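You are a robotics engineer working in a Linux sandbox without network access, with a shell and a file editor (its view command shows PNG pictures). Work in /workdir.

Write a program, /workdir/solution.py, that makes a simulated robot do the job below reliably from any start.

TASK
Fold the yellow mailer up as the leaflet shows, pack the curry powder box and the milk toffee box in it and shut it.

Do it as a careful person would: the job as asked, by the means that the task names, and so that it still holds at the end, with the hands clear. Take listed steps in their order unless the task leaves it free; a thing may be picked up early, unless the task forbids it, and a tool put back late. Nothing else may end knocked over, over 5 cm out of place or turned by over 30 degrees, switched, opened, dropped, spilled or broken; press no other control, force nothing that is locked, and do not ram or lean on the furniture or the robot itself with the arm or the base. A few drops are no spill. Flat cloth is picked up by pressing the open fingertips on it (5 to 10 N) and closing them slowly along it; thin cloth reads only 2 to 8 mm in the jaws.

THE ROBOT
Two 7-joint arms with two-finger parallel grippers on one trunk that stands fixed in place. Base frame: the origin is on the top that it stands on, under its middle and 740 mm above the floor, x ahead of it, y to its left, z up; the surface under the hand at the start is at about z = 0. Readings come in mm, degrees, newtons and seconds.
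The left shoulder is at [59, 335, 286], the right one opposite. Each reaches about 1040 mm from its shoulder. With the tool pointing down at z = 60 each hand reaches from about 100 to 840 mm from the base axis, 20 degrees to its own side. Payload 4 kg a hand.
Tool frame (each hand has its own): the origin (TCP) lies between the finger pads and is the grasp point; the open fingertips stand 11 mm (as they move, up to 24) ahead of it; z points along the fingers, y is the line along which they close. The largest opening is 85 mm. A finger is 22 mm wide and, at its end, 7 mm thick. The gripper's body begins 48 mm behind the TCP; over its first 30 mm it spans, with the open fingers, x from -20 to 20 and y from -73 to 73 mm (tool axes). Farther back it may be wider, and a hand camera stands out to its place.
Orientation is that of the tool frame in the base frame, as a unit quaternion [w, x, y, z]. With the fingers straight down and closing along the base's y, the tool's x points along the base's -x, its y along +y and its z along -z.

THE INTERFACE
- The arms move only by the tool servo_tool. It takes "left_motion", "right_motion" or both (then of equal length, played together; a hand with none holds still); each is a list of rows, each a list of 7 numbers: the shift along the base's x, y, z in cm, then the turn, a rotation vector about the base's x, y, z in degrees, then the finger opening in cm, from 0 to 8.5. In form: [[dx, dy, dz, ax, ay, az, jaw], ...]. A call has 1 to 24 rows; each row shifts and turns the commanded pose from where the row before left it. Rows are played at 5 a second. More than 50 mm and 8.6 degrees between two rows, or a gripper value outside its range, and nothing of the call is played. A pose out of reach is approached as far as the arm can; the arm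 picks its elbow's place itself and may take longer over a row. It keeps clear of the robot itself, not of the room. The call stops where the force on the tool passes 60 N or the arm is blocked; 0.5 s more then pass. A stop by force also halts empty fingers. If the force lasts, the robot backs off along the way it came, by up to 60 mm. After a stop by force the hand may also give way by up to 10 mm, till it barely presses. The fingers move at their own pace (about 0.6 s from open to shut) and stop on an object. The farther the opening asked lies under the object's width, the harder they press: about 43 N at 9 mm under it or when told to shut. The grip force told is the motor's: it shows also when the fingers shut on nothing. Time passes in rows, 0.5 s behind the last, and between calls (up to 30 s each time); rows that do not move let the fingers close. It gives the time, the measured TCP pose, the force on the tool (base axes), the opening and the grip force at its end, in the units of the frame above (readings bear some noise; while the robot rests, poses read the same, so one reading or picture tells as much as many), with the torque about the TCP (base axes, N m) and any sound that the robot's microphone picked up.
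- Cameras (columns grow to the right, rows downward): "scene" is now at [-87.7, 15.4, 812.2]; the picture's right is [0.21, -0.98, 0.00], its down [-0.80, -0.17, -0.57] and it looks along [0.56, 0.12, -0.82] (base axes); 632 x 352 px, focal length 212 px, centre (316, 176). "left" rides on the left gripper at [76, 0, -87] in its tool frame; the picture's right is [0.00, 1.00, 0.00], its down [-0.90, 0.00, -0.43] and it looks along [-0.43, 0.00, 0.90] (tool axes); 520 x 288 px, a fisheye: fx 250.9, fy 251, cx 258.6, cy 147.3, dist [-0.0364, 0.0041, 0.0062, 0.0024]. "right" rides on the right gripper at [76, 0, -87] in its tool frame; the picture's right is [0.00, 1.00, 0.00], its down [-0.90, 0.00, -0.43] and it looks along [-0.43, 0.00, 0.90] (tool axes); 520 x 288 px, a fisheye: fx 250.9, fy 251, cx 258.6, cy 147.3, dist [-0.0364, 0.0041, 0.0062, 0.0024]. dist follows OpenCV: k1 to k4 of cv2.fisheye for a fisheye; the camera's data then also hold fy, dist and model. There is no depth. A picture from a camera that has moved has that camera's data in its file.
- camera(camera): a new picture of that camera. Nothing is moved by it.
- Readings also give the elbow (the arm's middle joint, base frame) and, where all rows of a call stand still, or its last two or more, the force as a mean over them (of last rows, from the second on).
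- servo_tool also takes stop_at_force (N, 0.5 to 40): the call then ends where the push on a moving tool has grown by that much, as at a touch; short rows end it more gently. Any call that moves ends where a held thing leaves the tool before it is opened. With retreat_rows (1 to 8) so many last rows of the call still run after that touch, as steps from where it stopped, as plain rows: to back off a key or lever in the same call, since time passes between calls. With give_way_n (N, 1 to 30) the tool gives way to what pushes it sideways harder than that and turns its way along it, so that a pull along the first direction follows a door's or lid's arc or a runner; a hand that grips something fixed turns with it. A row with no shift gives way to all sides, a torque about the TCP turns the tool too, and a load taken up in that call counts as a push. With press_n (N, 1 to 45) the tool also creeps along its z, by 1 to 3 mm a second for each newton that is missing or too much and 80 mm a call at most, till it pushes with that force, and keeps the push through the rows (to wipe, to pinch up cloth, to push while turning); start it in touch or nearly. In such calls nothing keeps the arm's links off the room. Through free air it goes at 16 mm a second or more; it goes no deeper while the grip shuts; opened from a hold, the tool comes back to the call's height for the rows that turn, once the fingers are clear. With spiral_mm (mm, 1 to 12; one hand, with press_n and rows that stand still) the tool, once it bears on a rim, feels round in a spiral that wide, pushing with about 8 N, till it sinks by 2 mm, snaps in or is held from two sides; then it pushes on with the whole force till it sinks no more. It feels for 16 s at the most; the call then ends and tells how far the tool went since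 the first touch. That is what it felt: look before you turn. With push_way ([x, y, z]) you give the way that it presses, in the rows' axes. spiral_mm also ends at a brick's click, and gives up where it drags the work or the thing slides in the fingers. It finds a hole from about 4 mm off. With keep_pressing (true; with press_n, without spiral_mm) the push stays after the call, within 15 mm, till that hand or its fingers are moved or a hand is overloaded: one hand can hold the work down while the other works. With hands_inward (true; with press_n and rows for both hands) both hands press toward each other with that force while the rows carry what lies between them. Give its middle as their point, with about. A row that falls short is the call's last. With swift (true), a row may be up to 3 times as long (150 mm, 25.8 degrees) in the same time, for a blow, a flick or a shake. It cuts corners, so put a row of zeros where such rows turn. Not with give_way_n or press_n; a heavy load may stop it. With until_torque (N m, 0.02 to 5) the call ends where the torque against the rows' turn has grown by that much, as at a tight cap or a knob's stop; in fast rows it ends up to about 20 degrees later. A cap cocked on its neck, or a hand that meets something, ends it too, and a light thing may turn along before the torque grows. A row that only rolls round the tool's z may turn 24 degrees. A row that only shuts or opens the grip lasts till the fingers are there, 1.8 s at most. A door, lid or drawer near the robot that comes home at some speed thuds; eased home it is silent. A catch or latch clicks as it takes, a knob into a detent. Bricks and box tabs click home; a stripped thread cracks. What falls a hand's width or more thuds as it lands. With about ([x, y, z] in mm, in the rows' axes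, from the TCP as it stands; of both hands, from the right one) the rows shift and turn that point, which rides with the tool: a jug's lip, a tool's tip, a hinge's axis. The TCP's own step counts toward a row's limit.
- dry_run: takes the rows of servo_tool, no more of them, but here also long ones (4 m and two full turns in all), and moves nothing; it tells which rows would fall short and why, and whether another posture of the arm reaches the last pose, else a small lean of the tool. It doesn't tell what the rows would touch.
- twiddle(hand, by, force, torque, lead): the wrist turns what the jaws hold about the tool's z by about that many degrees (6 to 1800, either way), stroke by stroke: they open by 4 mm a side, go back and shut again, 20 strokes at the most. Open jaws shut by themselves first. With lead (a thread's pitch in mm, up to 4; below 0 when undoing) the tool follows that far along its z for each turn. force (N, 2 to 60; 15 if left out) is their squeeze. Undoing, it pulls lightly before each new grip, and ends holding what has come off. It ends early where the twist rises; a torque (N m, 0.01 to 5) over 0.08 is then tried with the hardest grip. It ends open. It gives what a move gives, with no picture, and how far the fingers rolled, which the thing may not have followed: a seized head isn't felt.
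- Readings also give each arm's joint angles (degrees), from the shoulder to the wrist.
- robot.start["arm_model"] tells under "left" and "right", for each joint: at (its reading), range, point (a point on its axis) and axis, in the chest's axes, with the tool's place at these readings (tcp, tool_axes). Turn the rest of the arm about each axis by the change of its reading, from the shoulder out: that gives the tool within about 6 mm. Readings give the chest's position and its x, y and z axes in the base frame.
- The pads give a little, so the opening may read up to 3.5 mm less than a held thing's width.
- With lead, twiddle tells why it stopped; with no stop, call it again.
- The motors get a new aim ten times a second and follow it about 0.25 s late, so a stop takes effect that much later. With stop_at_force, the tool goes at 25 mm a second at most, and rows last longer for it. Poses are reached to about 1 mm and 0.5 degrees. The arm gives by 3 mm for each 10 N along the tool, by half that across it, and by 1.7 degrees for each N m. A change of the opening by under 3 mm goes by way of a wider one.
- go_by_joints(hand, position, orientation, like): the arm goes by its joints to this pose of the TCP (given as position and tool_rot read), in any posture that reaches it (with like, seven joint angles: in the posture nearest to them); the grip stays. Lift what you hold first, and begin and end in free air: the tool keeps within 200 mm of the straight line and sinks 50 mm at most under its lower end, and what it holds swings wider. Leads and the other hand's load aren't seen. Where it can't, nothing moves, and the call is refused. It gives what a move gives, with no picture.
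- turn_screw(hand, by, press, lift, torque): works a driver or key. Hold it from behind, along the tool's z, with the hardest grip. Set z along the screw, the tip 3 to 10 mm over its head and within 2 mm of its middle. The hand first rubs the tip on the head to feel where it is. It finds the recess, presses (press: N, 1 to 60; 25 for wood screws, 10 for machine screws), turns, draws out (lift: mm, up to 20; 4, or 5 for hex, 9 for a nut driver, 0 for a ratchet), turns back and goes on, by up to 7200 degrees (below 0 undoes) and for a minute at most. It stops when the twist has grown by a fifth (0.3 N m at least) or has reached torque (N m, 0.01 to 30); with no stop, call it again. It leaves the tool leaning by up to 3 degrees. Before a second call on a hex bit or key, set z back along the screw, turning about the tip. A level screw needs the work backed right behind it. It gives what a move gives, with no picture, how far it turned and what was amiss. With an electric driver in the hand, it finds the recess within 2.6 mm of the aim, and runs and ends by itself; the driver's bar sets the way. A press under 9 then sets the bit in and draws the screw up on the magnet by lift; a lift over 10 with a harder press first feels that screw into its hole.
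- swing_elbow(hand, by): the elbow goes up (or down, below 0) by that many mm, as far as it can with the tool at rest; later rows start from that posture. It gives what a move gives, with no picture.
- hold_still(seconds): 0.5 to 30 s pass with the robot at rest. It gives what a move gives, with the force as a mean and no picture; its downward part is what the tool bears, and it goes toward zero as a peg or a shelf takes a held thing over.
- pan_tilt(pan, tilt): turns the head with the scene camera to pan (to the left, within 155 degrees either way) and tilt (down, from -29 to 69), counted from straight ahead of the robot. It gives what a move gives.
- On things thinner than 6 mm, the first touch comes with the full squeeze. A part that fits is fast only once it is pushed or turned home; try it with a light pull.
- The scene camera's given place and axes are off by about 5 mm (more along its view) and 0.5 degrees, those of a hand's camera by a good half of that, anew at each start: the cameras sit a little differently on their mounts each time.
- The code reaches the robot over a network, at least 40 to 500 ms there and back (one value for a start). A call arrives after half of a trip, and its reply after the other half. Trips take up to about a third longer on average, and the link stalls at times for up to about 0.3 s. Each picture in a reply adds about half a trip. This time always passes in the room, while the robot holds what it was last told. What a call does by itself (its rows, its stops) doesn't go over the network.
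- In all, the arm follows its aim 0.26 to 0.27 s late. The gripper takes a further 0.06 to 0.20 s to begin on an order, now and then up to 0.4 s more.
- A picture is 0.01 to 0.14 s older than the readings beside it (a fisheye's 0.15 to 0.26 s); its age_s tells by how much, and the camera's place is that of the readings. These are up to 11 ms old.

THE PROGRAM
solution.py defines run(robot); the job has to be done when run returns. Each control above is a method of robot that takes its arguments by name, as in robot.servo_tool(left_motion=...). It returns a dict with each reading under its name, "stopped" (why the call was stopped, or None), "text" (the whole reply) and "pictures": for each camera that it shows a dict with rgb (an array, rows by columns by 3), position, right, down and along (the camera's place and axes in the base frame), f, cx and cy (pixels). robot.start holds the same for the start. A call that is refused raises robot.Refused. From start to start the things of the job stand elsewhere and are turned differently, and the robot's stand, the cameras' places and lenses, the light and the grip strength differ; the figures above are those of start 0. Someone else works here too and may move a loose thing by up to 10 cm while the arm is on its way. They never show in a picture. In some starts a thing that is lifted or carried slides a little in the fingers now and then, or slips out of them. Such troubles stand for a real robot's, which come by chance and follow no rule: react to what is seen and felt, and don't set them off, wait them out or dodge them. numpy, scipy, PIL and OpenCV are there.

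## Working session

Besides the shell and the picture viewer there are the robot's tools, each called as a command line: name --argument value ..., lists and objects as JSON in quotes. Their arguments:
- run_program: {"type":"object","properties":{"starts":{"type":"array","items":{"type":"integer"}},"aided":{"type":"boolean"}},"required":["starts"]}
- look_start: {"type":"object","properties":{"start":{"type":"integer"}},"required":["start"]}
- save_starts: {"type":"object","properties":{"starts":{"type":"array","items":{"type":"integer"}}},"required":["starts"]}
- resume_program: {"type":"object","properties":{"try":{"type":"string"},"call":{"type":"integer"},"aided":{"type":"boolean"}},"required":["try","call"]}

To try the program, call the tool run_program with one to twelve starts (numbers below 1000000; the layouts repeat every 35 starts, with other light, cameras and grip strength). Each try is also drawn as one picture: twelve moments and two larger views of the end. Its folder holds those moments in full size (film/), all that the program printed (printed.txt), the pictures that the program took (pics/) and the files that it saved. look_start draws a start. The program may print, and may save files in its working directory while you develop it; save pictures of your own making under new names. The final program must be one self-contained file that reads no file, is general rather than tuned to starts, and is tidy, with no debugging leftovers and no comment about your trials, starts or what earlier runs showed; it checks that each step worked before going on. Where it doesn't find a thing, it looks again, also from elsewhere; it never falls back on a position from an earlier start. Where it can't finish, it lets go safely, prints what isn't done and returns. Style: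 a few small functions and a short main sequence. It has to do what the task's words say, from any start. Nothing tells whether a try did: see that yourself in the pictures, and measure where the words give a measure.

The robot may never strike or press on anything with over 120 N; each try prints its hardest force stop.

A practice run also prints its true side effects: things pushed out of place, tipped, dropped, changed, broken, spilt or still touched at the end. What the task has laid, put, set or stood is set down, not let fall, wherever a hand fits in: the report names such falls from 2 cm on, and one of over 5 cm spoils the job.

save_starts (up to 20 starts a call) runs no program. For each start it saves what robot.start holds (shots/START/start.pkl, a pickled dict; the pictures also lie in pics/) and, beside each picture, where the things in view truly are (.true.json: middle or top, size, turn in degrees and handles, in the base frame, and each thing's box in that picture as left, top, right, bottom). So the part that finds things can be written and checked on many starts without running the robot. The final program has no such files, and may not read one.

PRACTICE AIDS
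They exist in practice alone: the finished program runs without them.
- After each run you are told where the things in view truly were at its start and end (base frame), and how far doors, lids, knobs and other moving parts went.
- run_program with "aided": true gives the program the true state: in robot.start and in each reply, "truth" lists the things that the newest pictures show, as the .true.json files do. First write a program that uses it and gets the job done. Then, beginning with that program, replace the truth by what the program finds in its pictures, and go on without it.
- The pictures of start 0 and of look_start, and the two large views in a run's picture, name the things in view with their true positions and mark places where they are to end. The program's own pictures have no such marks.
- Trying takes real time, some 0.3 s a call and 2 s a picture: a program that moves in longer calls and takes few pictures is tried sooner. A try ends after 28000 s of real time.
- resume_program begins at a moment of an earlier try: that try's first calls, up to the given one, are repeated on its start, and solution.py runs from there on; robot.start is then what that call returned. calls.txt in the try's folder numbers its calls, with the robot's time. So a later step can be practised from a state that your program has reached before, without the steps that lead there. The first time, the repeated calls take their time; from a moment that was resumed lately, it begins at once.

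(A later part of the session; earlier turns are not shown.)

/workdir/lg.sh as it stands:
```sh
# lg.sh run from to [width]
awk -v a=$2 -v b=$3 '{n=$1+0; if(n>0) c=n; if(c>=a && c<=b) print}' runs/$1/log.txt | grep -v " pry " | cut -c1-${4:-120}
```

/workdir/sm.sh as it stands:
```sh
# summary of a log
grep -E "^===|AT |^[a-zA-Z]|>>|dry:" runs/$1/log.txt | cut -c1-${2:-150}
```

run_program --starts '[12,25]' --aided true

```text
start 12: the program ran to its end; ended at 1635 s after 833 calls; force stops 0; side effects: none; picture: runs/071_start12/film.png
truly, at the start (base frame, mm): yellow mailer middle [466.0, 427.0, 2.0], turned -174.0 degrees; curry powder box middle [843.0, 416.0, 9.0], turned 21.0 degrees; yellow mailer inside top [466.0, 423.0, 3.0], turned -174.0 degrees; milk toffee box middle [213.0, 219.0, 9.0], turned -95.0 degrees; leaflet middle [530.0, 46.0, 133.0], turned 180.0 degrees; yellow mailer front wall middle [457.0, 509.0, 2.0], turned to 0.0 degrees (shut 90.0, open 0.0); yellow mailer right front ear middle [350.0, 496.0, 2.0], turned to -0.0 degrees (shut 90.0, open 0.0); yellow mailer right outer wall middle [348.0, 414.0, 2.0], turned to -0.0 degrees (shut 90.0, open 0.0); yellow mailer right wall top middle [314.0, 411.0, 2.0], turned to -0.0 degrees (shut 90.0, open 0.0); yellow mailer back wall middle [475.0, 346.0, 2.0], turned to -0.0 degrees (shut 90.0, open 0.0); yellow mailer right back ear middle [368.0, 336.0, 2.0], turned to 0.0 degrees (shut 90.0, open 0.0); yellow mailer right inner wall middle [281.0, 407.0, 2.0], turned to -0.0 degrees (shut 90.0, open 0.0); yellow mailer left front ear middle [564.0, 519.0, 2.0], turned to -0.0 degrees (shut 90.0, open 0.0); yellow mailer left outer wall middle [584.0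, 440.0, 2.0], turned to -0.0 degrees (shut 90.0, open 0.0); yellow mailer left back ear middle [581.0, 359.0, 2.0], turned to 0.0 degrees (shut 90.0, open 0.0); yellow mailer left wall top middle [618.0, 444.0, 2.0], turned to -0.0 degrees (shut 90.0, open 0.0)
truly, at the end (base frame, mm): yellow mailer middle [384.0, 373.0, 2.0], turned -68.0 degrees; curry powder box middle [406.0, 326.0, 12.0], turned -157.0 degrees; yellow mailer inside top [387.0, 374.0, 3.0], turned -68.0 degrees; milk toffee box middle [379.0, 393.0, 12.0], turned -157.0 degrees; yellow mailer tuck flap middle [441.0, 396.0, 189.0], turned to 1.1 degrees (shut 90.0, open 0.0); yellow mailer lid middle [440.0, 395.0, 112.0], turned to 4.7 degrees (shut 90.0, open 0.0); yellow mailer right lid wing middle [450.0, 311.0, 113.0], turned to 75.6 degrees (shut 90.0, open 0.0); yellow mailer left lid wing middle [389.0, 464.0, 113.0], turned to 75.2 degrees (shut 90.0, open 0.0); yellow mailer right wall top middle [416.0, 294.0, 63.0], turned to 87.5 degrees (shut 90.0, open 0.0); yellow mailer left wall top middle [352.0, 452.0, 63.0], turned to 89.0 degrees (shut 90.0, open 0.0); yellow mailer front wall middle [336.0, 353.0, 32.0], turned to 89.8 degrees (shut 90.0, open 0.0); yellow mailer right inner wall middle [414.0, 297.0, 33.0], turned to 91.8 degrees (shut 90.0, open 0.0); yellow mailer left inner wall middle [353.0, 448.0, 33.0], turned to 90.4 degrees (shut 90.0, open 0.0); yellow mailer back wall middle [435.0, 393.0, 32.0], turned to 83.4 degrees (shut 90.0, open 0.0); yellow mailer right outer wall middle [417.0, 291.0, 32.0], turned to 89.5 degrees (shut 90.0, open 0.0); yellow mailer left back ear middle [382.0, 464.0, 33.0], turned to 89.4 degrees (shut 90.0, open 0.0)
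truly, parts that move: yellow mailer front wall turns from 90 (shut) to 0 (open) degrees: 0 at the start, 0 to 161.2 on the way, 89.8 at the end; yellow mailer right front ear turns from 90 (shut) to 0 (open) degrees: -0 at the start, -78.5 to 162 on the way, 89.4 at the end; yellow mailer right outer wall turns from 90 (shut) to 0 (open) degrees: -0 at the start, -0.1 to 90.5 on the way, 89.5 at the end; yellow mailer right wall top turns from 90 (shut) to 0 (open) degrees: -0 at the start, -1.1 to 92.6 on the way, 87.5 at the end; yellow mailer back wall turns from 90 (shut) to 0 (open) degrees: -0 at the start, -0 to 146.5 on the way, 83.4 at the end; yellow mailer right back ear turns from 90 (shut) to 0 (open) degrees: 0 at the start, -23.3 to 172 on the way, 89.4 at the end; yellow mailer right inner wall turns from 90 (shut) to 0 (open) degrees: -0 at the start, -0.1 to 138.3 on the way, 91.8 at the end; yellow mailer left front ear turns from 90 (shut) to 0 (open) degrees: -0 at the start, -78.5 to 165.1 on the way, 89.4 at the end

start 25: the program ran to its end; ended at 878 s after 485 calls; force stops 0; side effects: none; picture: runs/071_start25/film.png
truly, at the start (base frame, mm): yellow mailer middle [536.0, 473.0, 2.0], turned 155.0 degrees; curry powder box middle [804.0, 441.0, 9.0], turned -89.0 degrees; yellow mailer inside top [535.0, 470.0, 3.0], turned 155.0 degrees; milk toffee box middle [228.0, 382.0, 9.0], turned 88.0 degrees; leaflet middle [530.0, 51.0, 133.0], turned 180.0 degrees; yellow mailer right back ear middle [405.0, 445.0, 2.0], turned to 0.0 degrees (shut 90.0, open 0.0); leaflet middle [530.0, -162.0, 133.0], turned 0.0 degrees; yellow mailer right lid wing middle [378.0, 368.0, 2.0], turned to 0.0 degrees (shut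 90.0, open 0.0); yellow mailer right outer wall middle [428.0, 523.0, 2.0], turned to -0.0 degrees (shut 90.0, open 0.0); yellow mailer back wall middle [502.0, 399.0, 2.0], turned to -0.0 degrees (shut 90.0, open 0.0); yellow mailer right wall top middle [398.0, 538.0, 2.0], turned to -0.0 degrees (shut 90.0, open 0.0); yellow mailer lid middle [468.0, 326.0, 2.0], turned to -0.0 degrees (shut 90.0, open 0.0); yellow mailer right inner wall middle [368.0, 551.0, 2.0], turned to -0.0 degrees (shut 90.0, open 0.0); yellow mailer right front ear middle [473.0, 592.0, 2.0], turned to -0.0 degrees (shut 90.0, open 0.0); yellow mailer tuck flap middle [436.0, 256.0, 2.0], turned to -0.0 degrees (shut 90.0, open 0.0); yellow mailer front wall middle [571.0, 547.0, 2.0], turned to 0.0 degrees (shut 90.0, open 0.0)
truly, at the end (base frame, mm): yellow mailer middle [498.0, 409.0, 2.0], turned 150.0 degrees; curry powder box middle [199.0, 31.0, 9.0], turned -132.0 degrees; yellow mailer inside top [496.0, 406.0, 3.0], turned 150.0 degrees; milk toffee box middle [140.0, 178.0, 9.0], turned 88.0 degrees; yellow mailer front wall middle [538.0, 480.0, 2.0], turned to 0.2 degrees (shut 90.0, open 0.0); yellow mailer right front ear middle [444.0, 532.0, 2.0], turned to 0.1 degrees (shut 90.0, open 0.0); yellow mailer left front ear middle [631.0, 426.0, 2.0], turned to 0.0 degrees (shut 90.0, open 0.0); yellow mailer back wall middle [458.0, 338.0, 2.0], turned to 0.0 degrees (shut 90.0, open 0.0); yellow mailer right outer wall middle [395.0, 468.0, 2.0], turned to 0.0 degrees (shut 90.0, open 0.0); yellow mailer left outer wall middle [602.0, 351.0, 2.0], turned to 0.2 degrees (shut 90.0, open 0.0); yellow mailer right wall top middle [365.0, 485.0, 2.0], turned to -0.0 degrees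 (shut 90.0, open 0.0); yellow mailer left wall top middle [631.0, 334.0, 2.0], turned to -0.0 degrees (shut 90.0, open 0.0); yellow mailer right back ear middle [365.0, 392.0, 2.0], turned to 0.1 degrees (shut 90.0, open 0.0); yellow mailer left back ear middle [552.0, 286.0, 2.0], turned to 0.1 degrees (shut 90.0, open 0.0); yellow mailer left inner wall middle [660.0, 318.0, 2.0], turned to -0.0 degrees (shut 90.0, open 0.0); yellow mailer right inner wall middle [336.0, 501.0, 2.0], turned to -0.0 degrees (shut 90.0, open 0.0)
truly, parts that move: yellow mailer right back ear turns from 90 (shut) to 0 (open) degrees: 0 at the start, 0 to 0.1 on the way, 0.1 at the end; yellow mailer right lid wing turns from 90 (shut) to 0 (open) degrees: 0 at the start, 0 to 0 on the way, 0 at the end; yellow mailer right outer wall turns from 90 (shut) to 0 (open) degrees: -0 at the start, -0 to 0.2 on the way, 0 at the end; yellow mailer back wall turns from 90 (shut) to 0 (open) degrees: -0 at the start, -0 to 0.1 on the way, 0 at the end; yellow mailer right wall top turns from 90 (shut) to 0 (open) degrees: -0 at the start, -0 to -0 on the way, -0 at the end; yellow mailer lid turns from 90 (shut) to 0 (open) degrees: -0 at the start, -0 to -0 on the way, -0 at the end; yellow mailer right inner wall turns from 90 (shut) to 0 (open) degrees: -0 at the start, -0 to -0 on the way, -0 at the end; yellow mailer right front ear turns from 90 (shut) to 0 (open) degrees: -0 at the start, -0 to 0.1 on the way, 0.1 at the end
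```

```bash
cd /workdir; for s in 12 25; do ./sm.sh 071_start$s 130 | grep -v "^===" ; echo; done; grep -h -E "fold_front|fold_back" runs/071*/log.txt | cut -c1-110
```

```text
14 AT [466 427 -174] -1 left [20 30 0] [0 0 90] [-20 -20 180] t=15 cpu=11
100 AT [387 351 126] 1 right [10 -10 315] [0 0 270] [-5 25 0] t=190 cpu=8
166 AT [390 352 126] 1 right [30 0 0] [-10 25 0] t=290 cpu=5
221 AT [401 359 117] ('front ear', 1) left [-30 0 225] [0 -25 270] t=419 cpu=11
264 AT [369 367 111] ('back ear', 1) left [-20 0 225] [30 0 325] t=508 cpu=9
295 AT [369 369 111] ('front ear', 1) left [-20 10 180] [0 -25 270] t=570 cpu=0
339 AT [330 410 66] ('front ear', -1) right [10 10 0] [-5 -25 -90] t=661 cpu=8
386 AT [271 391 96] ('back ear', -1) right [20 0 0] [-30 0 -145] t=758 cpu=5
416 AT [271 391 96] 1 left [-10 0 270] [0 0 0] [25 0 270] t=821 cpu=0
474 AT [292 373 96] 1 left [0 -3 270] [25 -6 270] [0 -20 270] [0 -3 270] t=910 cpu=2
>> heard: click
525 AT [284 331 67] -1 right [20 0 0] [0 0 0] [-25 0 -90] t=1012 cpu=6
580 AT [285 332 67] -1 right [20 0 0] [-25 -6 -90] [0 -20 -90] t=1102 cpu=0
>> heard: click
652 AT [326 294 67] left [0 0 270] [0 0 270] t=1253 cpu=3
673 AT [325 296 67] left [0 0 270] t=1289 cpu=0
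703 AT [323 274 7] 1 left [-15 0 180] [-7 19 30] t=1344 cpu=5
752 AT [282 234 7] 1 left [-15 0 180] [-7 19 30] t=1452 cpu=4
804 AT [384 373 -68] -1 left [15 0 0] [7 19 120] t=1568 cpu=7
END cpu 107

folding the front wall: the mailer would not move to where there is room
folding the front wall: the mailer would not move to where there is room
END cpu 88

51 fold_front L[-26 -9 21] f[5 -13 17] | F=161 fe-=-76 fe+=-76 m[-2 0 0 0]
52 fold_front L[-26 -9 21] f[5 -13 16] | fe-=-78 fe+=-78
53 fold_front L[-26 -28 68] f[0 0 -1] | F=95 fe-=-43 fe+=-43
188 fold_back R[36 142 13] f[-0 1 -1] | L=18 B=49
189 fold_back R[35 2 33] f[-5 9 15] | B=144 be+=-13 L=10 be-=-13 m[0 -15 6 0]
190 fold_back R[35 1 31] f[-3 4 13] | B=146 be+=-23 L=5 be-=-23
191 fold_back R[36 144 58] f[-0 -0 0] | be+=-8 L=13 B=85 be-=-8
```

```bash
cd /workdir && ./lg.sh 071_start12 652 752 | grep -v -E "let_go|slide|pinch_f" | sed -E 's/ (fe|be|o|t|i)[+-]=[0-9]+//g' ; grep -E "slide|LOOK" runs/071_start25/log.txt | head -24 | cut -c1-100; grep -c " pick_up" runs/071_start25/log.txt
```

```text
652 LOOK [326 294 67] F=90 B=85 L=5
652 AT [326 294 67] left [0 0 270] [0 0 270] t=1253 cpu=3
658 pick_up L[278 -334 12] f[0 0 -0] |
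659 grip L[278 -335 3] f[-1 1 3] j53.2 |
660 pick_up L[279 -334 32] f[-1 -0 1] j53.2 |
663 touch L[17 2 6] f[-1 0 -0] j53.2 |
664 grip L[17 2 9] f[1 -0 0] j66.1 | m[2 1 0 0]
665 set_down L[16 3 93] f[-0 1 -0] j66.1 |
668 pack_good L[10 2 10] f[0 -0 0] |
669 pack_good L[5 4 81] f[-0 1 0] |
673 LOOK [325 296 67] F=90 B=85 L=4
=== 10 packing the milk toffee box
673 AT [325 296 67] left [0 0 270] t=1289 cpu=0
681 pick_up L[-374 -23 12] f[1 0 -0] |
682 grip L[-375 -23 2] f[1 -2 2] j47.9 |
683 pick_up L[-375 -23 32] f[-0 -0 -1] j47.9 |
686 touch L[-20 5 4] f[0 2 1] j47.9 | B=84
687 grip L[-20 4 7] f[-0 1 -0] j60.0 | m[-2 0 0 0]
688 set_down L[-19 5 91] f[0 0 -1] j60.0 |
692 LOOK [324 295 67] F=90 B=84 L=4
=== 11 bending the wings
698 grip L[-64 -34 33] f[-1 -1 -1] j50.4 |
703 LOOK [323 274 7] F=90 B=84 L=5
703 AT [323 274 7] 1 left [-15 0 180] [-7 19 30] t=1344 cpu=5
718 LOOK [323 273 7] F=90 B=84 L=5
724 bend_wing L[55 31 90] f[1 -0 1] | w+=146 m[-2 1 1 0]
725 bend_wing L[104 35 91] f[0 0 -0] | w+=78 m[0 0 0 0]
726 bend_wing L[119 34 170] f[1 0 0] |
727 grip R[-46 -52 41] f[-0 0 0] j26.7 |
741 LOOK [323 273 7] F=90 B=84 L=4 w+=78
747 grip L[-45 -85 32] f[0 0 0] j49.8 |
752 LOOK [282 234 7] F=90 B=84 L=5 w+=78
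752 AT [282 234 7] 1 left [-15 0 180] [-7 19 30] t=1452 cpu=4
35 slide L[-4 65 2] f[0 -4 13] j71.7 | m[-5 41 6 0]
36 slide L[3 25 17] f[1 0 0] j69.9 | m[-6 -1 -9 0]
40 LOOK [522 433 161]
47 slide L[2 11 3] f[-2 0 10] j71.4 |
48 slide L[0 9 18] f[-0 1 2] j70.4 | m[-6 -2 -9 0]
54 LOOK [522 434 161]
60 slide L[1 12 3] f[-3 -1 9] j71.6 |
61 slide L[-0 11 13] f[-0 1 2] j70.6 | m[-5 -1 -9 0]
65 LOOK [521 433 161]
72 slide L[1 13 3] f[-1 1 10] j71.2 |
73 slide L[-1 10 19] f[-1 -1 3] j70.3 | m[-5 -2 -9 0]
79 LOOK [521 434 161]
84 slide L[1 12 3] f[-3 -1 10] j71.5 |
85 slide L[-0 9 19] f[-1 -1 3] j70.6 | m[-4 -2 -9 0]
89 LOOK [520 434 161]
95 slide L[-0 10 3] f[1 -1 10] j71.6 |
96 slide L[-1 9 19] f[-2 -0 3] j70.3 | m[-4 -1 -9 0]
100 LOOK [520 433 161]
107 slide L[1 9 3] f[0 -2 10] j71.1 |
108 slide L[-2 9 19] f[-1 1 2] j70.1 | m[-4 -1 -8 0]
114 LOOK [520 433 162]
122 slide L[1 10 3] f[-1 0 12] j71.4 |
123 slide L[-0 10 17] f[-1 0 2] j70.4 | m[-4 -1 -8 0]
129 LOOK [520 433 162]
6
```

View /workdir/runs/071_start12/film.png

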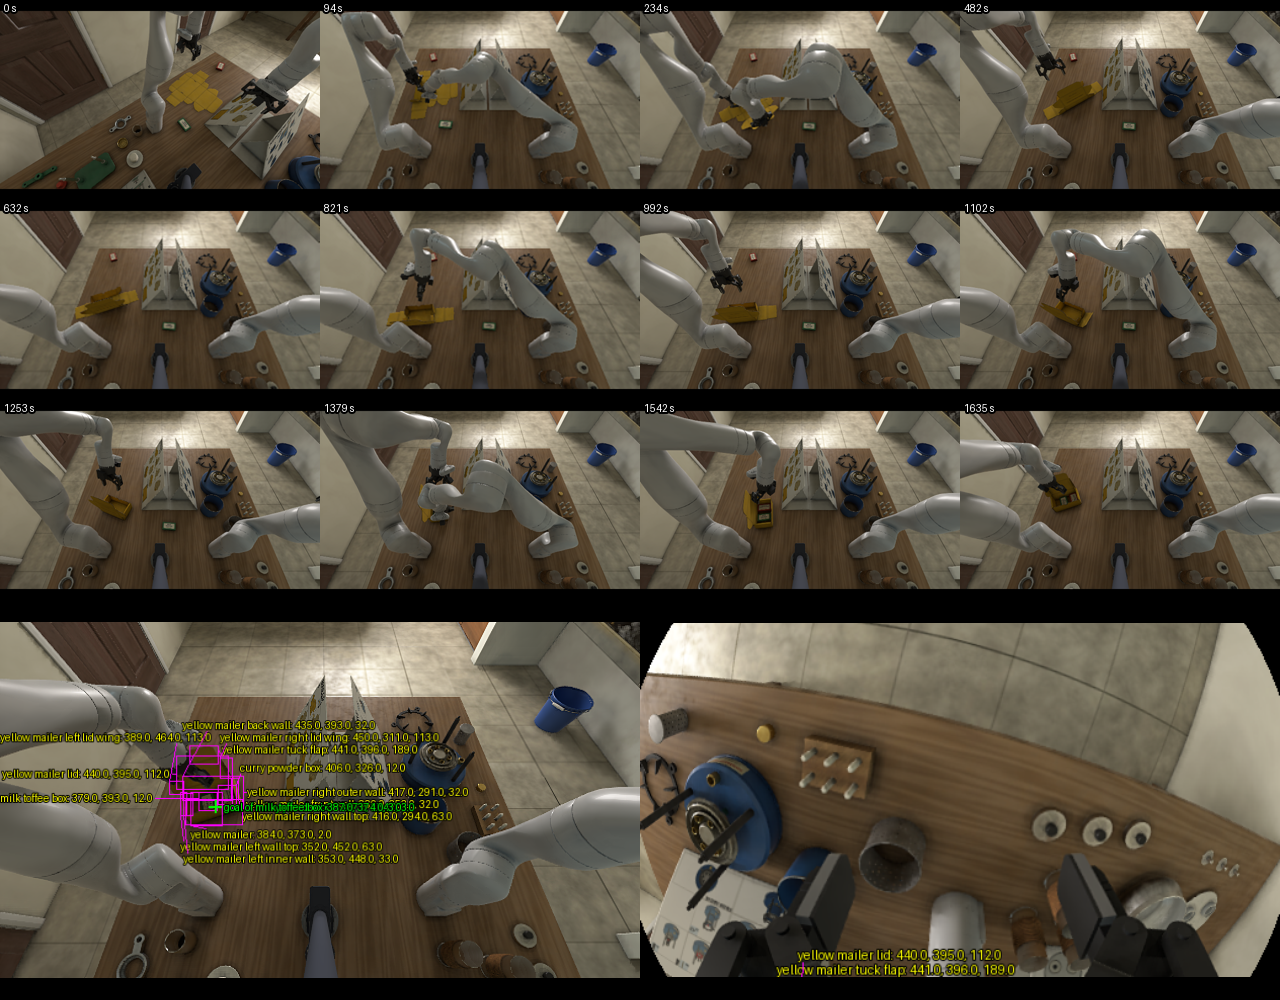

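```bash
cd /workdir; ls; wc -l src/*; cat b.sh; cat src/p1_model.py src/p2_room.py
```

```text
b.sh
drag.py
geo.py
last.sh
lg.sh
lib0.py
lib1.py
lib2.py
mk.sh
mont.py
off.py
pics
run.txt
run2.txt
runs
shots
shots.sh
sm.sh
solution.py
src
start0
steps.py
v
vis.py
  101 src/dev.py
  260 src/p1_model.py
   95 src/p2_room.py
  190 src/p4_hand.py
  174 src/p5_plan.py
  359 src/p6_steps.py
  217 src/p7_job.py
   14 src/p8_main.py
   22 src/survey.py
 1432 total
# usage: b.sh TRUTH [resume state file]
cd /workdir; R=None; [ -n "$2" ] && R="'/workdir/$2'"
cat src/p[0-9]*.py > solution.py; echo "TRUTH, RESUME = $1, $R" >> solution.py; cat src/dev.py >> solution.py; [ -f src/extra.py ] && cat src/extra.py >> solution.py
python -m pyflakes solution.py 2>/dev/null | head; (cd v; python -c "import sys; sys.path.insert(0,'..'); import solution")
"""Fold a flat mailer blank into a box, pack two goods in it and shut it.

Lengths are in mm, angles in degrees, forces in N. A place is (x, y, yaw) on the table. A hand pose is
(x, y, z of the fingertips, lean of the wrist toward x and y, bearing of the hand's camera, opening).
Work on the mailer is laid out in its own frame: origin under the middle of its base, y toward the lid,
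x toward side +1.
"""
import itertools
import re
from collections import namedtuple

import cv2
import numpy as np
from scipy import ndimage
from scipy.spatial import cKDTree
from scipy.spatial.transform import Rotation

X, Y, Z = np.eye(3)
HANDS = ('left', 'right')
OTHER = {'left': 'right', 'right': 'left'}
SIDES = (1, -1)
ORIGIN = np.zeros(3)
DOWN = [0.0, 0.0, -1.0]
FLAT_SLIP = 0.7  # how far fingers slip on the flat blank for each mm that they drag it

# Where across the box each good is set down, and where it is then pushed to.
Good = namedtuple('Good', 'name length width height set_at pushed_to')
GOODS = (Good('curry powder box', 92, 54, 18, 18, 44), Good('milk toffee box', 84, 48, 17, -21, None))


class Trouble(Exception):
    """A step did not work."""


# ---------------------------------------------------------------- geometry

def vec(*values):
    return np.array(values, float)


def norm(v):
    return np.linalg.norm(v, axis=-1)


def unit(v):
    return v / (norm(v)[..., None] + 1e-9)


def dot(a, b):
    return (a * b).sum(-1)


def wrap(angle):
    return (angle + 180) % 360 - 180


def bearing(v):
    return np.degrees(np.arctan2(v[..., 1], v[..., 0]))


def heading(angle):
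    return np.stack([np.cos(np.radians(angle)), np.sin(np.radians(angle))], -1)


def turn(rotation_vector):
    return cv2.Rodrigues(np.radians(rotation_vector))[0]


def spun(v, angle):
    """The plane vectors v turned by angle."""
    c, s = np.moveaxis(heading(angle), -1, 0)
    return np.stack([c * v[..., 0] - s * v[..., 1], s * v[..., 0] + c * v[..., 1]], -1)


def placed(place, points):
    """Points or hand poses, given in the frame of place, in the base frame."""
    place, points = np.asarray(place, float), np.asarray(points, float)
    out = points + 0 * place[..., :1]
    out[..., :2] = place[..., :2] + spun(points, place[..., 2])
    if out.shape[-1] == 7:
        out[..., 3:5] = spun(points[..., 3:5], place[..., 2])
        out[..., 5] += place[..., 2]
    return out


def inverse(place):
    return np.r_[-spun(place, -place[2]), -place[2]]


def between(points, step):
    """The line through points, cut into pieces no longer than step."""
    points = np.asarray(points, float)
    return np.concatenate([np.linspace(a, b, int(norm(b - a) / step) + 2)[1:] for a, b in zip(points, points[1:])])


def gap(centres, radii, balls):
    """Least clearance between the balls (..., n, 3) of these radii and the balls (..., m, 4)."""
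    a, b = centres.astype(np.float32), balls.astype(np.float32)
    square = dot(a, a)[..., None] + dot(b[..., :3], b[..., :3])[..., None, :] - 2 * a @ np.swapaxes(b[..., :3], -1, -2)
    return ((np.sqrt(np.abs(square)) - b[..., None, :, 3]).min(-1) - radii).min(-1)


# ---------------------------------------------------------------- the mailer

HALF = 1.5  # half the card's thickness


def both_ways(half):
    return half + [(-x, y) for x, y in half[::-1]]


def blank():
    """Each panel of the flat blank: its parent, a point of its crease, the way out from it, its outline."""
    panels = {
        'base': (None, None, None, both_ways([(88.3, -51.5), (88.3, 51.5)])),
        'front': ('base', (0, -51.5), -Y, both_ways([(85, -51.5), (85, -113), (10, -113), (7, -106), (1, -103)])),
        'back': ('base', (0, 51.5), Y, both_ways([(85, 51.5), (85, 112.5)])),
        'lid': ('back', (0, 112.5), Y, both_ways([(77, 112.5), (77, 212)])),
        'tuck': ('lid', (0, 212), Y, both_ways([(73, 212), (73, 246), (70, 256), (63, 263), (53, 266)])),
    }
    ear = [(85, 54), (133, 54), (133, 97), (110, 111), (85, 111)]
    wing = [(77, 114), (95, 119), (110, 130), (122, 146), (130, 162), (130, 185), (77, 204)]
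    for s in SIDES:
        for name, parent, crease, outline in (
                ('front ear', 'front', 85, [(x, -y) for x, y in ear]),
                ('back ear', 'back', 85, ear),
                ('wing', 'lid', 77, wing),
                ('outer', 'base', 88.3, [(88.3, -53), (149.4, -53), (149.4, 53), (88.3, 53)]),
                ('top', ('outer', s), 149.4, [(149.4, -48), (156, -48), (156, 48), (149.4, 48)]),
                ('inner', ('top', s), 156, [(156, -48), (215, -46), (215, 46), (156, 48)])):
            panels[name, s] = (parent, (s * crease, 0), s * X, [(s * x, y) for x, y in outline])
    return panels


def rim_of(outline, step=6):
    """Points along an outline, and the outward normals there."""
    outline = np.array(outline, float)
    points = between(np.r_[outline, outline[:1]], step)
    along = points - np.roll(points, 1, 0)
    normals = spun(unit(along), -90) * np.sign(cv2.contourArea(outline.astype(np.float32), True))
    return np.c_[points, 0 * points[:, 0]], np.c_[normals, 0 * points[:, 0]], np.c_[along, 0 * points[:, 0]]


def area_of(outline, step=16):
    """Points spread over a panel, up to its rim."""
    outline = np.array(outline, np.float32)
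    low, high = outline.min(0), outline.max(0)
    grid = itertools.product(*[np.linspace(a, b, int((b - a) / step) + 2) for a, b in zip(low, high)])
    return np.array([(x, y, 0) for x, y in grid if cv2.pointPolygonTest(outline, (float(x), float(y)), True) > -4])


PANELS = blank()
CREASES = list(PANELS)[1:]
LID = ['lid', 'tuck', ('wing', 1), ('wing', -1)]
RIMS = {name: rim_of(panel[3]) for name, panel in PANELS.items()}
AREAS = {name: area_of(panel[3]) for name, panel in PANELS.items()}


def panel_frames(folds, place=(0, 0, 0)):
    """For each panel the turn and shift that take it from the flat blank to where these folds put it."""
    frames = {'base': (turn(place[2] * Z), vec(place[0], place[1], HALF))}
    for name in CREASES:
        parent, (x, y), out, _ = PANELS[name]
        R, shift = frames[parent]
        own = R @ turn(vec(out[1], -out[0], 0) * folds[name])
        frames[name] = (own, shift + (R - own) @ vec(x, y, 0))
    return frames


def card_points(folds, panels=PANELS):
    frames = panel_frames(folds)
    return np.concatenate([AREAS[name] @ frames[name][0].T + frames[name][1] for name in panels])


def card_balls(folds, panels=PANELS):
    """The parts of the card that stand up, as small balls."""
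    points = card_points(folds, panels)
    points = np.r_[points[points[:, 2] > 12], [(0, 0, -99)]]
    return np.c_[points, np.full(len(points), 3.0)]


def card_rim(folds):
    """A few points round each panel."""
    return np.concatenate([RIMS[name][0][::6] @ R.T + shift for name, (R, shift) in panel_frames(folds).items()])


# ---------------------------------------------------------------- the arms

SHOULDER = {'left': vec(60, 335, 286), 'right': vec(60, -335, 286)}
UPPER_ARM, FOREARM, WRIST_TO_TCP = 421, 314, 310
# Balls round a hand: x, y, z from the TCP, radius, and what y gains per mm of opening. Fingertips come first.
HAND_BALLS = np.array(
    [(0, s * 3, 8, 12, s / 2) for s in SIDES]
    + [(x, s * y, z, r, s * k) for s in SIDES
       for x, y, z, r, k in ((0, 7, -28, 17, 0.5), (0, 28, -46, 17, 0.25), (0, 45, -66, 18, 0.1), (58, 22, -178, 28, 0))]
    + [(0, 0, -68, 22, 0), (0, 0, -100, 40, 0), (74, 0, -88, 28, 0), (0, 0, -150, 40, 0), (0, 0, -200, 42, 0),
       (0, 0, -255, 45, 0), (0, 0, -310, 52, 0)])
ON_HAND = len(HAND_BALLS)
RADII = np.r_[HAND_BALLS[:, 3], [48] * 7]


def at(x, y, z, lean_x=0, lean_y=0, camera=0, jaw=0):
    return vec(x, y, z, lean_x, lean_y, camera, jaw)


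def home(hand, jaw=85):
    s = np.sign(SHOULDER[hand][1])
    return at(150, s * 680, 335, camera=s * 75, jaw=jaw)


def tip_ahead(opening):
    return np.interp(opening, [20, 40, 55, 70, 85], [23.9, 22.5, 19.9, 16.2, 10.8])


def tool_axes(poses):
    """The tool's x, y and z axes in these poses."""
    lean = np.radians(norm(poses[..., 3:5]))[..., None]
    toward, camera = unit(poses[..., 3:5]), heading(poses[..., 5])
    part = dot(camera, toward)[..., None]
    x = np.concatenate([camera + (np.cos(lean) - 1) * part * toward, -np.sin(lean) * part], -1)
    z = -np.concatenate([np.sin(lean) * toward, np.cos(lean)], -1)
    return x, np.cross(z, x), z


def tcp_of(pose):
    x, y, z = tool_axes(pose)
    return pose[:3] - tip_ahead(pose[6]) * z, np.stack([x, y, z], -1)


def pose_of(tcp, R, opening):
    lean = -unit(R[:2, 2]) * np.degrees(np.arccos(np.clip(-R[2, 2], -1, 1)))
    camera = bearing(turn(vec(lean[1], -lean[0], 0)) @ R[:, 0])
    return np.r_[tcp + tip_ahead(opening) * R[:, 2], lean, camera, opening]


def arm_balls(hand, poses, elbow=None):
    """Centres of the balls round hand and arm, with the elbow up unless given, and how far the joints are from their ends."""
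    x, y, z = tool_axes(poses)
    tcp = poses[..., :3] - tip_ahead(poses[..., 6:]) * z
    local = HAND_BALLS[:, :3] + (poses[..., 6:] * HAND_BALLS[:, 4])[..., None] * Y
    wrist = tcp - WRIST_TO_TCP * z
    out = wrist - SHOULDER[hand]
    reach, out = norm(out), unit(out)
    span = np.clip(reach, 200, 733)[..., None]
    along = (UPPER_ARM ** 2 - FOREARM ** 2 + span ** 2) / (2 * span)
    if elbow is None:
        elbow = SHOULDER[hand] + out * along + unit(Z - out * out[..., 2:]) * np.sqrt(UPPER_ARM ** 2 - along ** 2)
    links = [wrist + t * (elbow - wrist) for t in (0.25, 0.5, 0.75, 1)]
    links += [elbow + t * (SHOULDER[hand] - elbow) for t in (0.22, 0.45, 0.7)]
    centres = np.concatenate([tcp[..., None, :] + local @ np.stack([x, y, z], -2), np.stack(links, -2)], -2)

    forearm, across = unit(wrist - elbow), unit(np.cross(Z, out))
    bend = np.degrees(np.arccos(np.clip(dot(forearm, z), -1, 1)))
    aside, inward = dot(z, across), dot(z, np.cross(across, forearm))
    level = across - (aside / (1 + dot(forearm, z)))[..., None] * (forearm + z)
    twist = np.degrees(np.arctan2(dot(level, x), -dot(level, y)))
    swivel = np.degrees(np.arctan2(aside * np.sign(inward), np.abs(inward) + 0.3))
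    slack = np.minimum.reduce([reach - 252, 722 - reach, 2 * (113 - bend), 165 - np.abs(twist),
                               170 - np.abs(twist + swivel)])
    return centres, slack, twist


# ---------------------------------------------------------------- pictures and the room

def project(picture, points):
    """Pixel positions of points; those behind the camera land far outside."""
    local = (points - picture['position']) @ np.array([picture['right'], picture['down'], picture['along']]).T
    aside = norm(local[..., :2]) + 1e-9
    angle = np.minimum(np.arctan2(aside, local[..., 2]), 1.5)
    if picture.get('model') == 'fisheye':
        radius = angle * np.polyval([*picture['dist'][::-1], 1], angle ** 2)
    else:
        radius = np.tan(angle)
    focal = vec(picture['f'], picture.get('fy', picture['f']))
    return local[..., :2] * (radius / aside)[..., None] * focal + (picture['cx'], picture['cy'])


def sample(image, pixels, outside=np.nan):
    """The image's values at these pixel positions."""
    rows = np.reshape(pixels, (-1, pixels.shape[-2], 2)).astype(np.float32)
    values = cv2.remap(image.astype(np.float32), rows, None, cv2.INTER_LINEAR, borderValue=(outside,) * 4)
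    return values.reshape(pixels.shape[:-1] + image.shape[2:])


def with_colours(picture, camera):
    """The picture with its yellowness and redness, which change little with the light; NaN outside the lens."""
    r, g, b = cv2.GaussianBlur(picture['rgb'].astype(np.float32), (0, 0), 0.7).transpose(2, 0, 1)
    rows, columns = np.indices(r.shape)
    dark = np.hypot(columns - picture['cx'], rows - picture['cy']) > (255 if 'dist' in picture else 999)
    blind = np.where(dark, np.nan, 0).astype(np.float32)
    return dict(picture, camera=camera, position=np.array(picture['position'], float), bright=r + g + b + blind,
                yellow=(g - b) / (g + b + 10) + blind, red=(r - g) / (r + g + 10) + blind)


CELL = 10
CORNER = vec(-400, -900, 0)
GROUND = CORNER + CELL * np.stack([*np.indices((146, 181)), np.zeros((146, 181))], -1)
TALL = 290  # what is taken for the height of things whose top can't be told
POSTS = [(0, 0, 50, 60), (10, 0, 58, 160), (-45, 0, 60, 900), (60, 335, 48, 340), (60, -335, 48, 340)]
YELLOW = 0.36


def lookup(grid, points):
    """A ground grid's values at these points."""
    index = np.rint((points[..., :grid.ndim] - CORNER[:grid.ndim]) / CELL).astype(int)
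    return grid[tuple(np.moveaxis(np.clip(index, 0, np.array(grid.shape) - 1), -1, 0))]


def bare_wood(picture, known):
    """Pixels that show the table top or the card: those that join, in like colour, ground cells known to be such."""
    pixels = project(picture, GROUND)
    redness = sample(picture['red'], pixels)[known]
    if np.isfinite(redness).sum() < 150:
        return np.zeros(picture['red'].shape, bool)
    excess = picture['red'] - np.nanpercentile(redness, 65)
    labels, count = ndimage.label(ndimage.binary_opening((excess > -0.05) & (excess < 0.08), iterations=2))
    on_known = ndimage.map_coordinates(labels, pixels[known].T[::-1], order=0)
    return (labels > 0) & (np.bincount(on_known, minlength=count + 1) > 15)[labels]


def map_room(pictures, goods):
    """The table is the hull of the wood; a thing on it may reach up to where a picture sees wood through it."""
    near = (GROUND[..., 0] > 70) & (norm(GROUND) < 280)
    seen = sum(sample(bare_wood(p, near), project(p, GROUND), 0) > 0.5 for p in pictures if p['camera'] == 'scene')
    labels = ndimage.label(ndimage.binary_opening(seen > 0, iterations=2))[0]
    known = labels == np.bincount(labels[near & (labels > 0)]).argmax()
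    hull = cv2.convexHull(cv2.findNonZero(known.astype(np.uint8)))
    table = cv2.fillConvexPoly(np.zeros(known.shape, np.uint8), hull, 1) > 0
    heights = np.where(ndimage.binary_erosion(table, iterations=2), TALL, 0)
    for picture in pictures:
        wood, eye = bare_wood(picture, known), picture['position']
        for z in range(0, int(min(TALL, eye[2] - 30)), CELL):
            points = GROUND[heights > z] + z * Z
            on_table = lookup(table, eye + (points - eye) * eye[2] / (eye[2] - z))
            through = on_table & (sample(wood, project(picture, points), 0) > 0.5)
            heights[heights > z] = np.where(through, z, heights[heights > z])
    for place in goods:
        heights[norm(GROUND[..., :2] - place[:2]) < 80] = 0
    return Room(table, ndimage.grey_opening(heights, 2))


class Room:
    """Distances to the table's edge, to the things on it and to the robot's posts."""

    def __init__(self, table, heights):
        self.table, self.heights = table, heights
        self.inside = CELL * (ndimage.distance_transform_edt(table) - ndimage.distance_transform_edt(~table))
        things, everything = heights > 0, heights.copy()
        for x, y, radius, top in POSTS:
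            off = norm(GROUND[..., :2] - (x, y))
            things &= off > radius + 25
            everything[off < radius] = np.maximum(everything[off < radius], top)
        self.from_things = CELL * (ndimage.distance_transform_edt(~things) - 0.5)
        solid = everything[..., None] > CELL * np.arange(75)
        self.from_all = CELL * (ndimage.distance_transform_edt(~solid) - ndimage.distance_transform_edt(solid) - 0.5)
```

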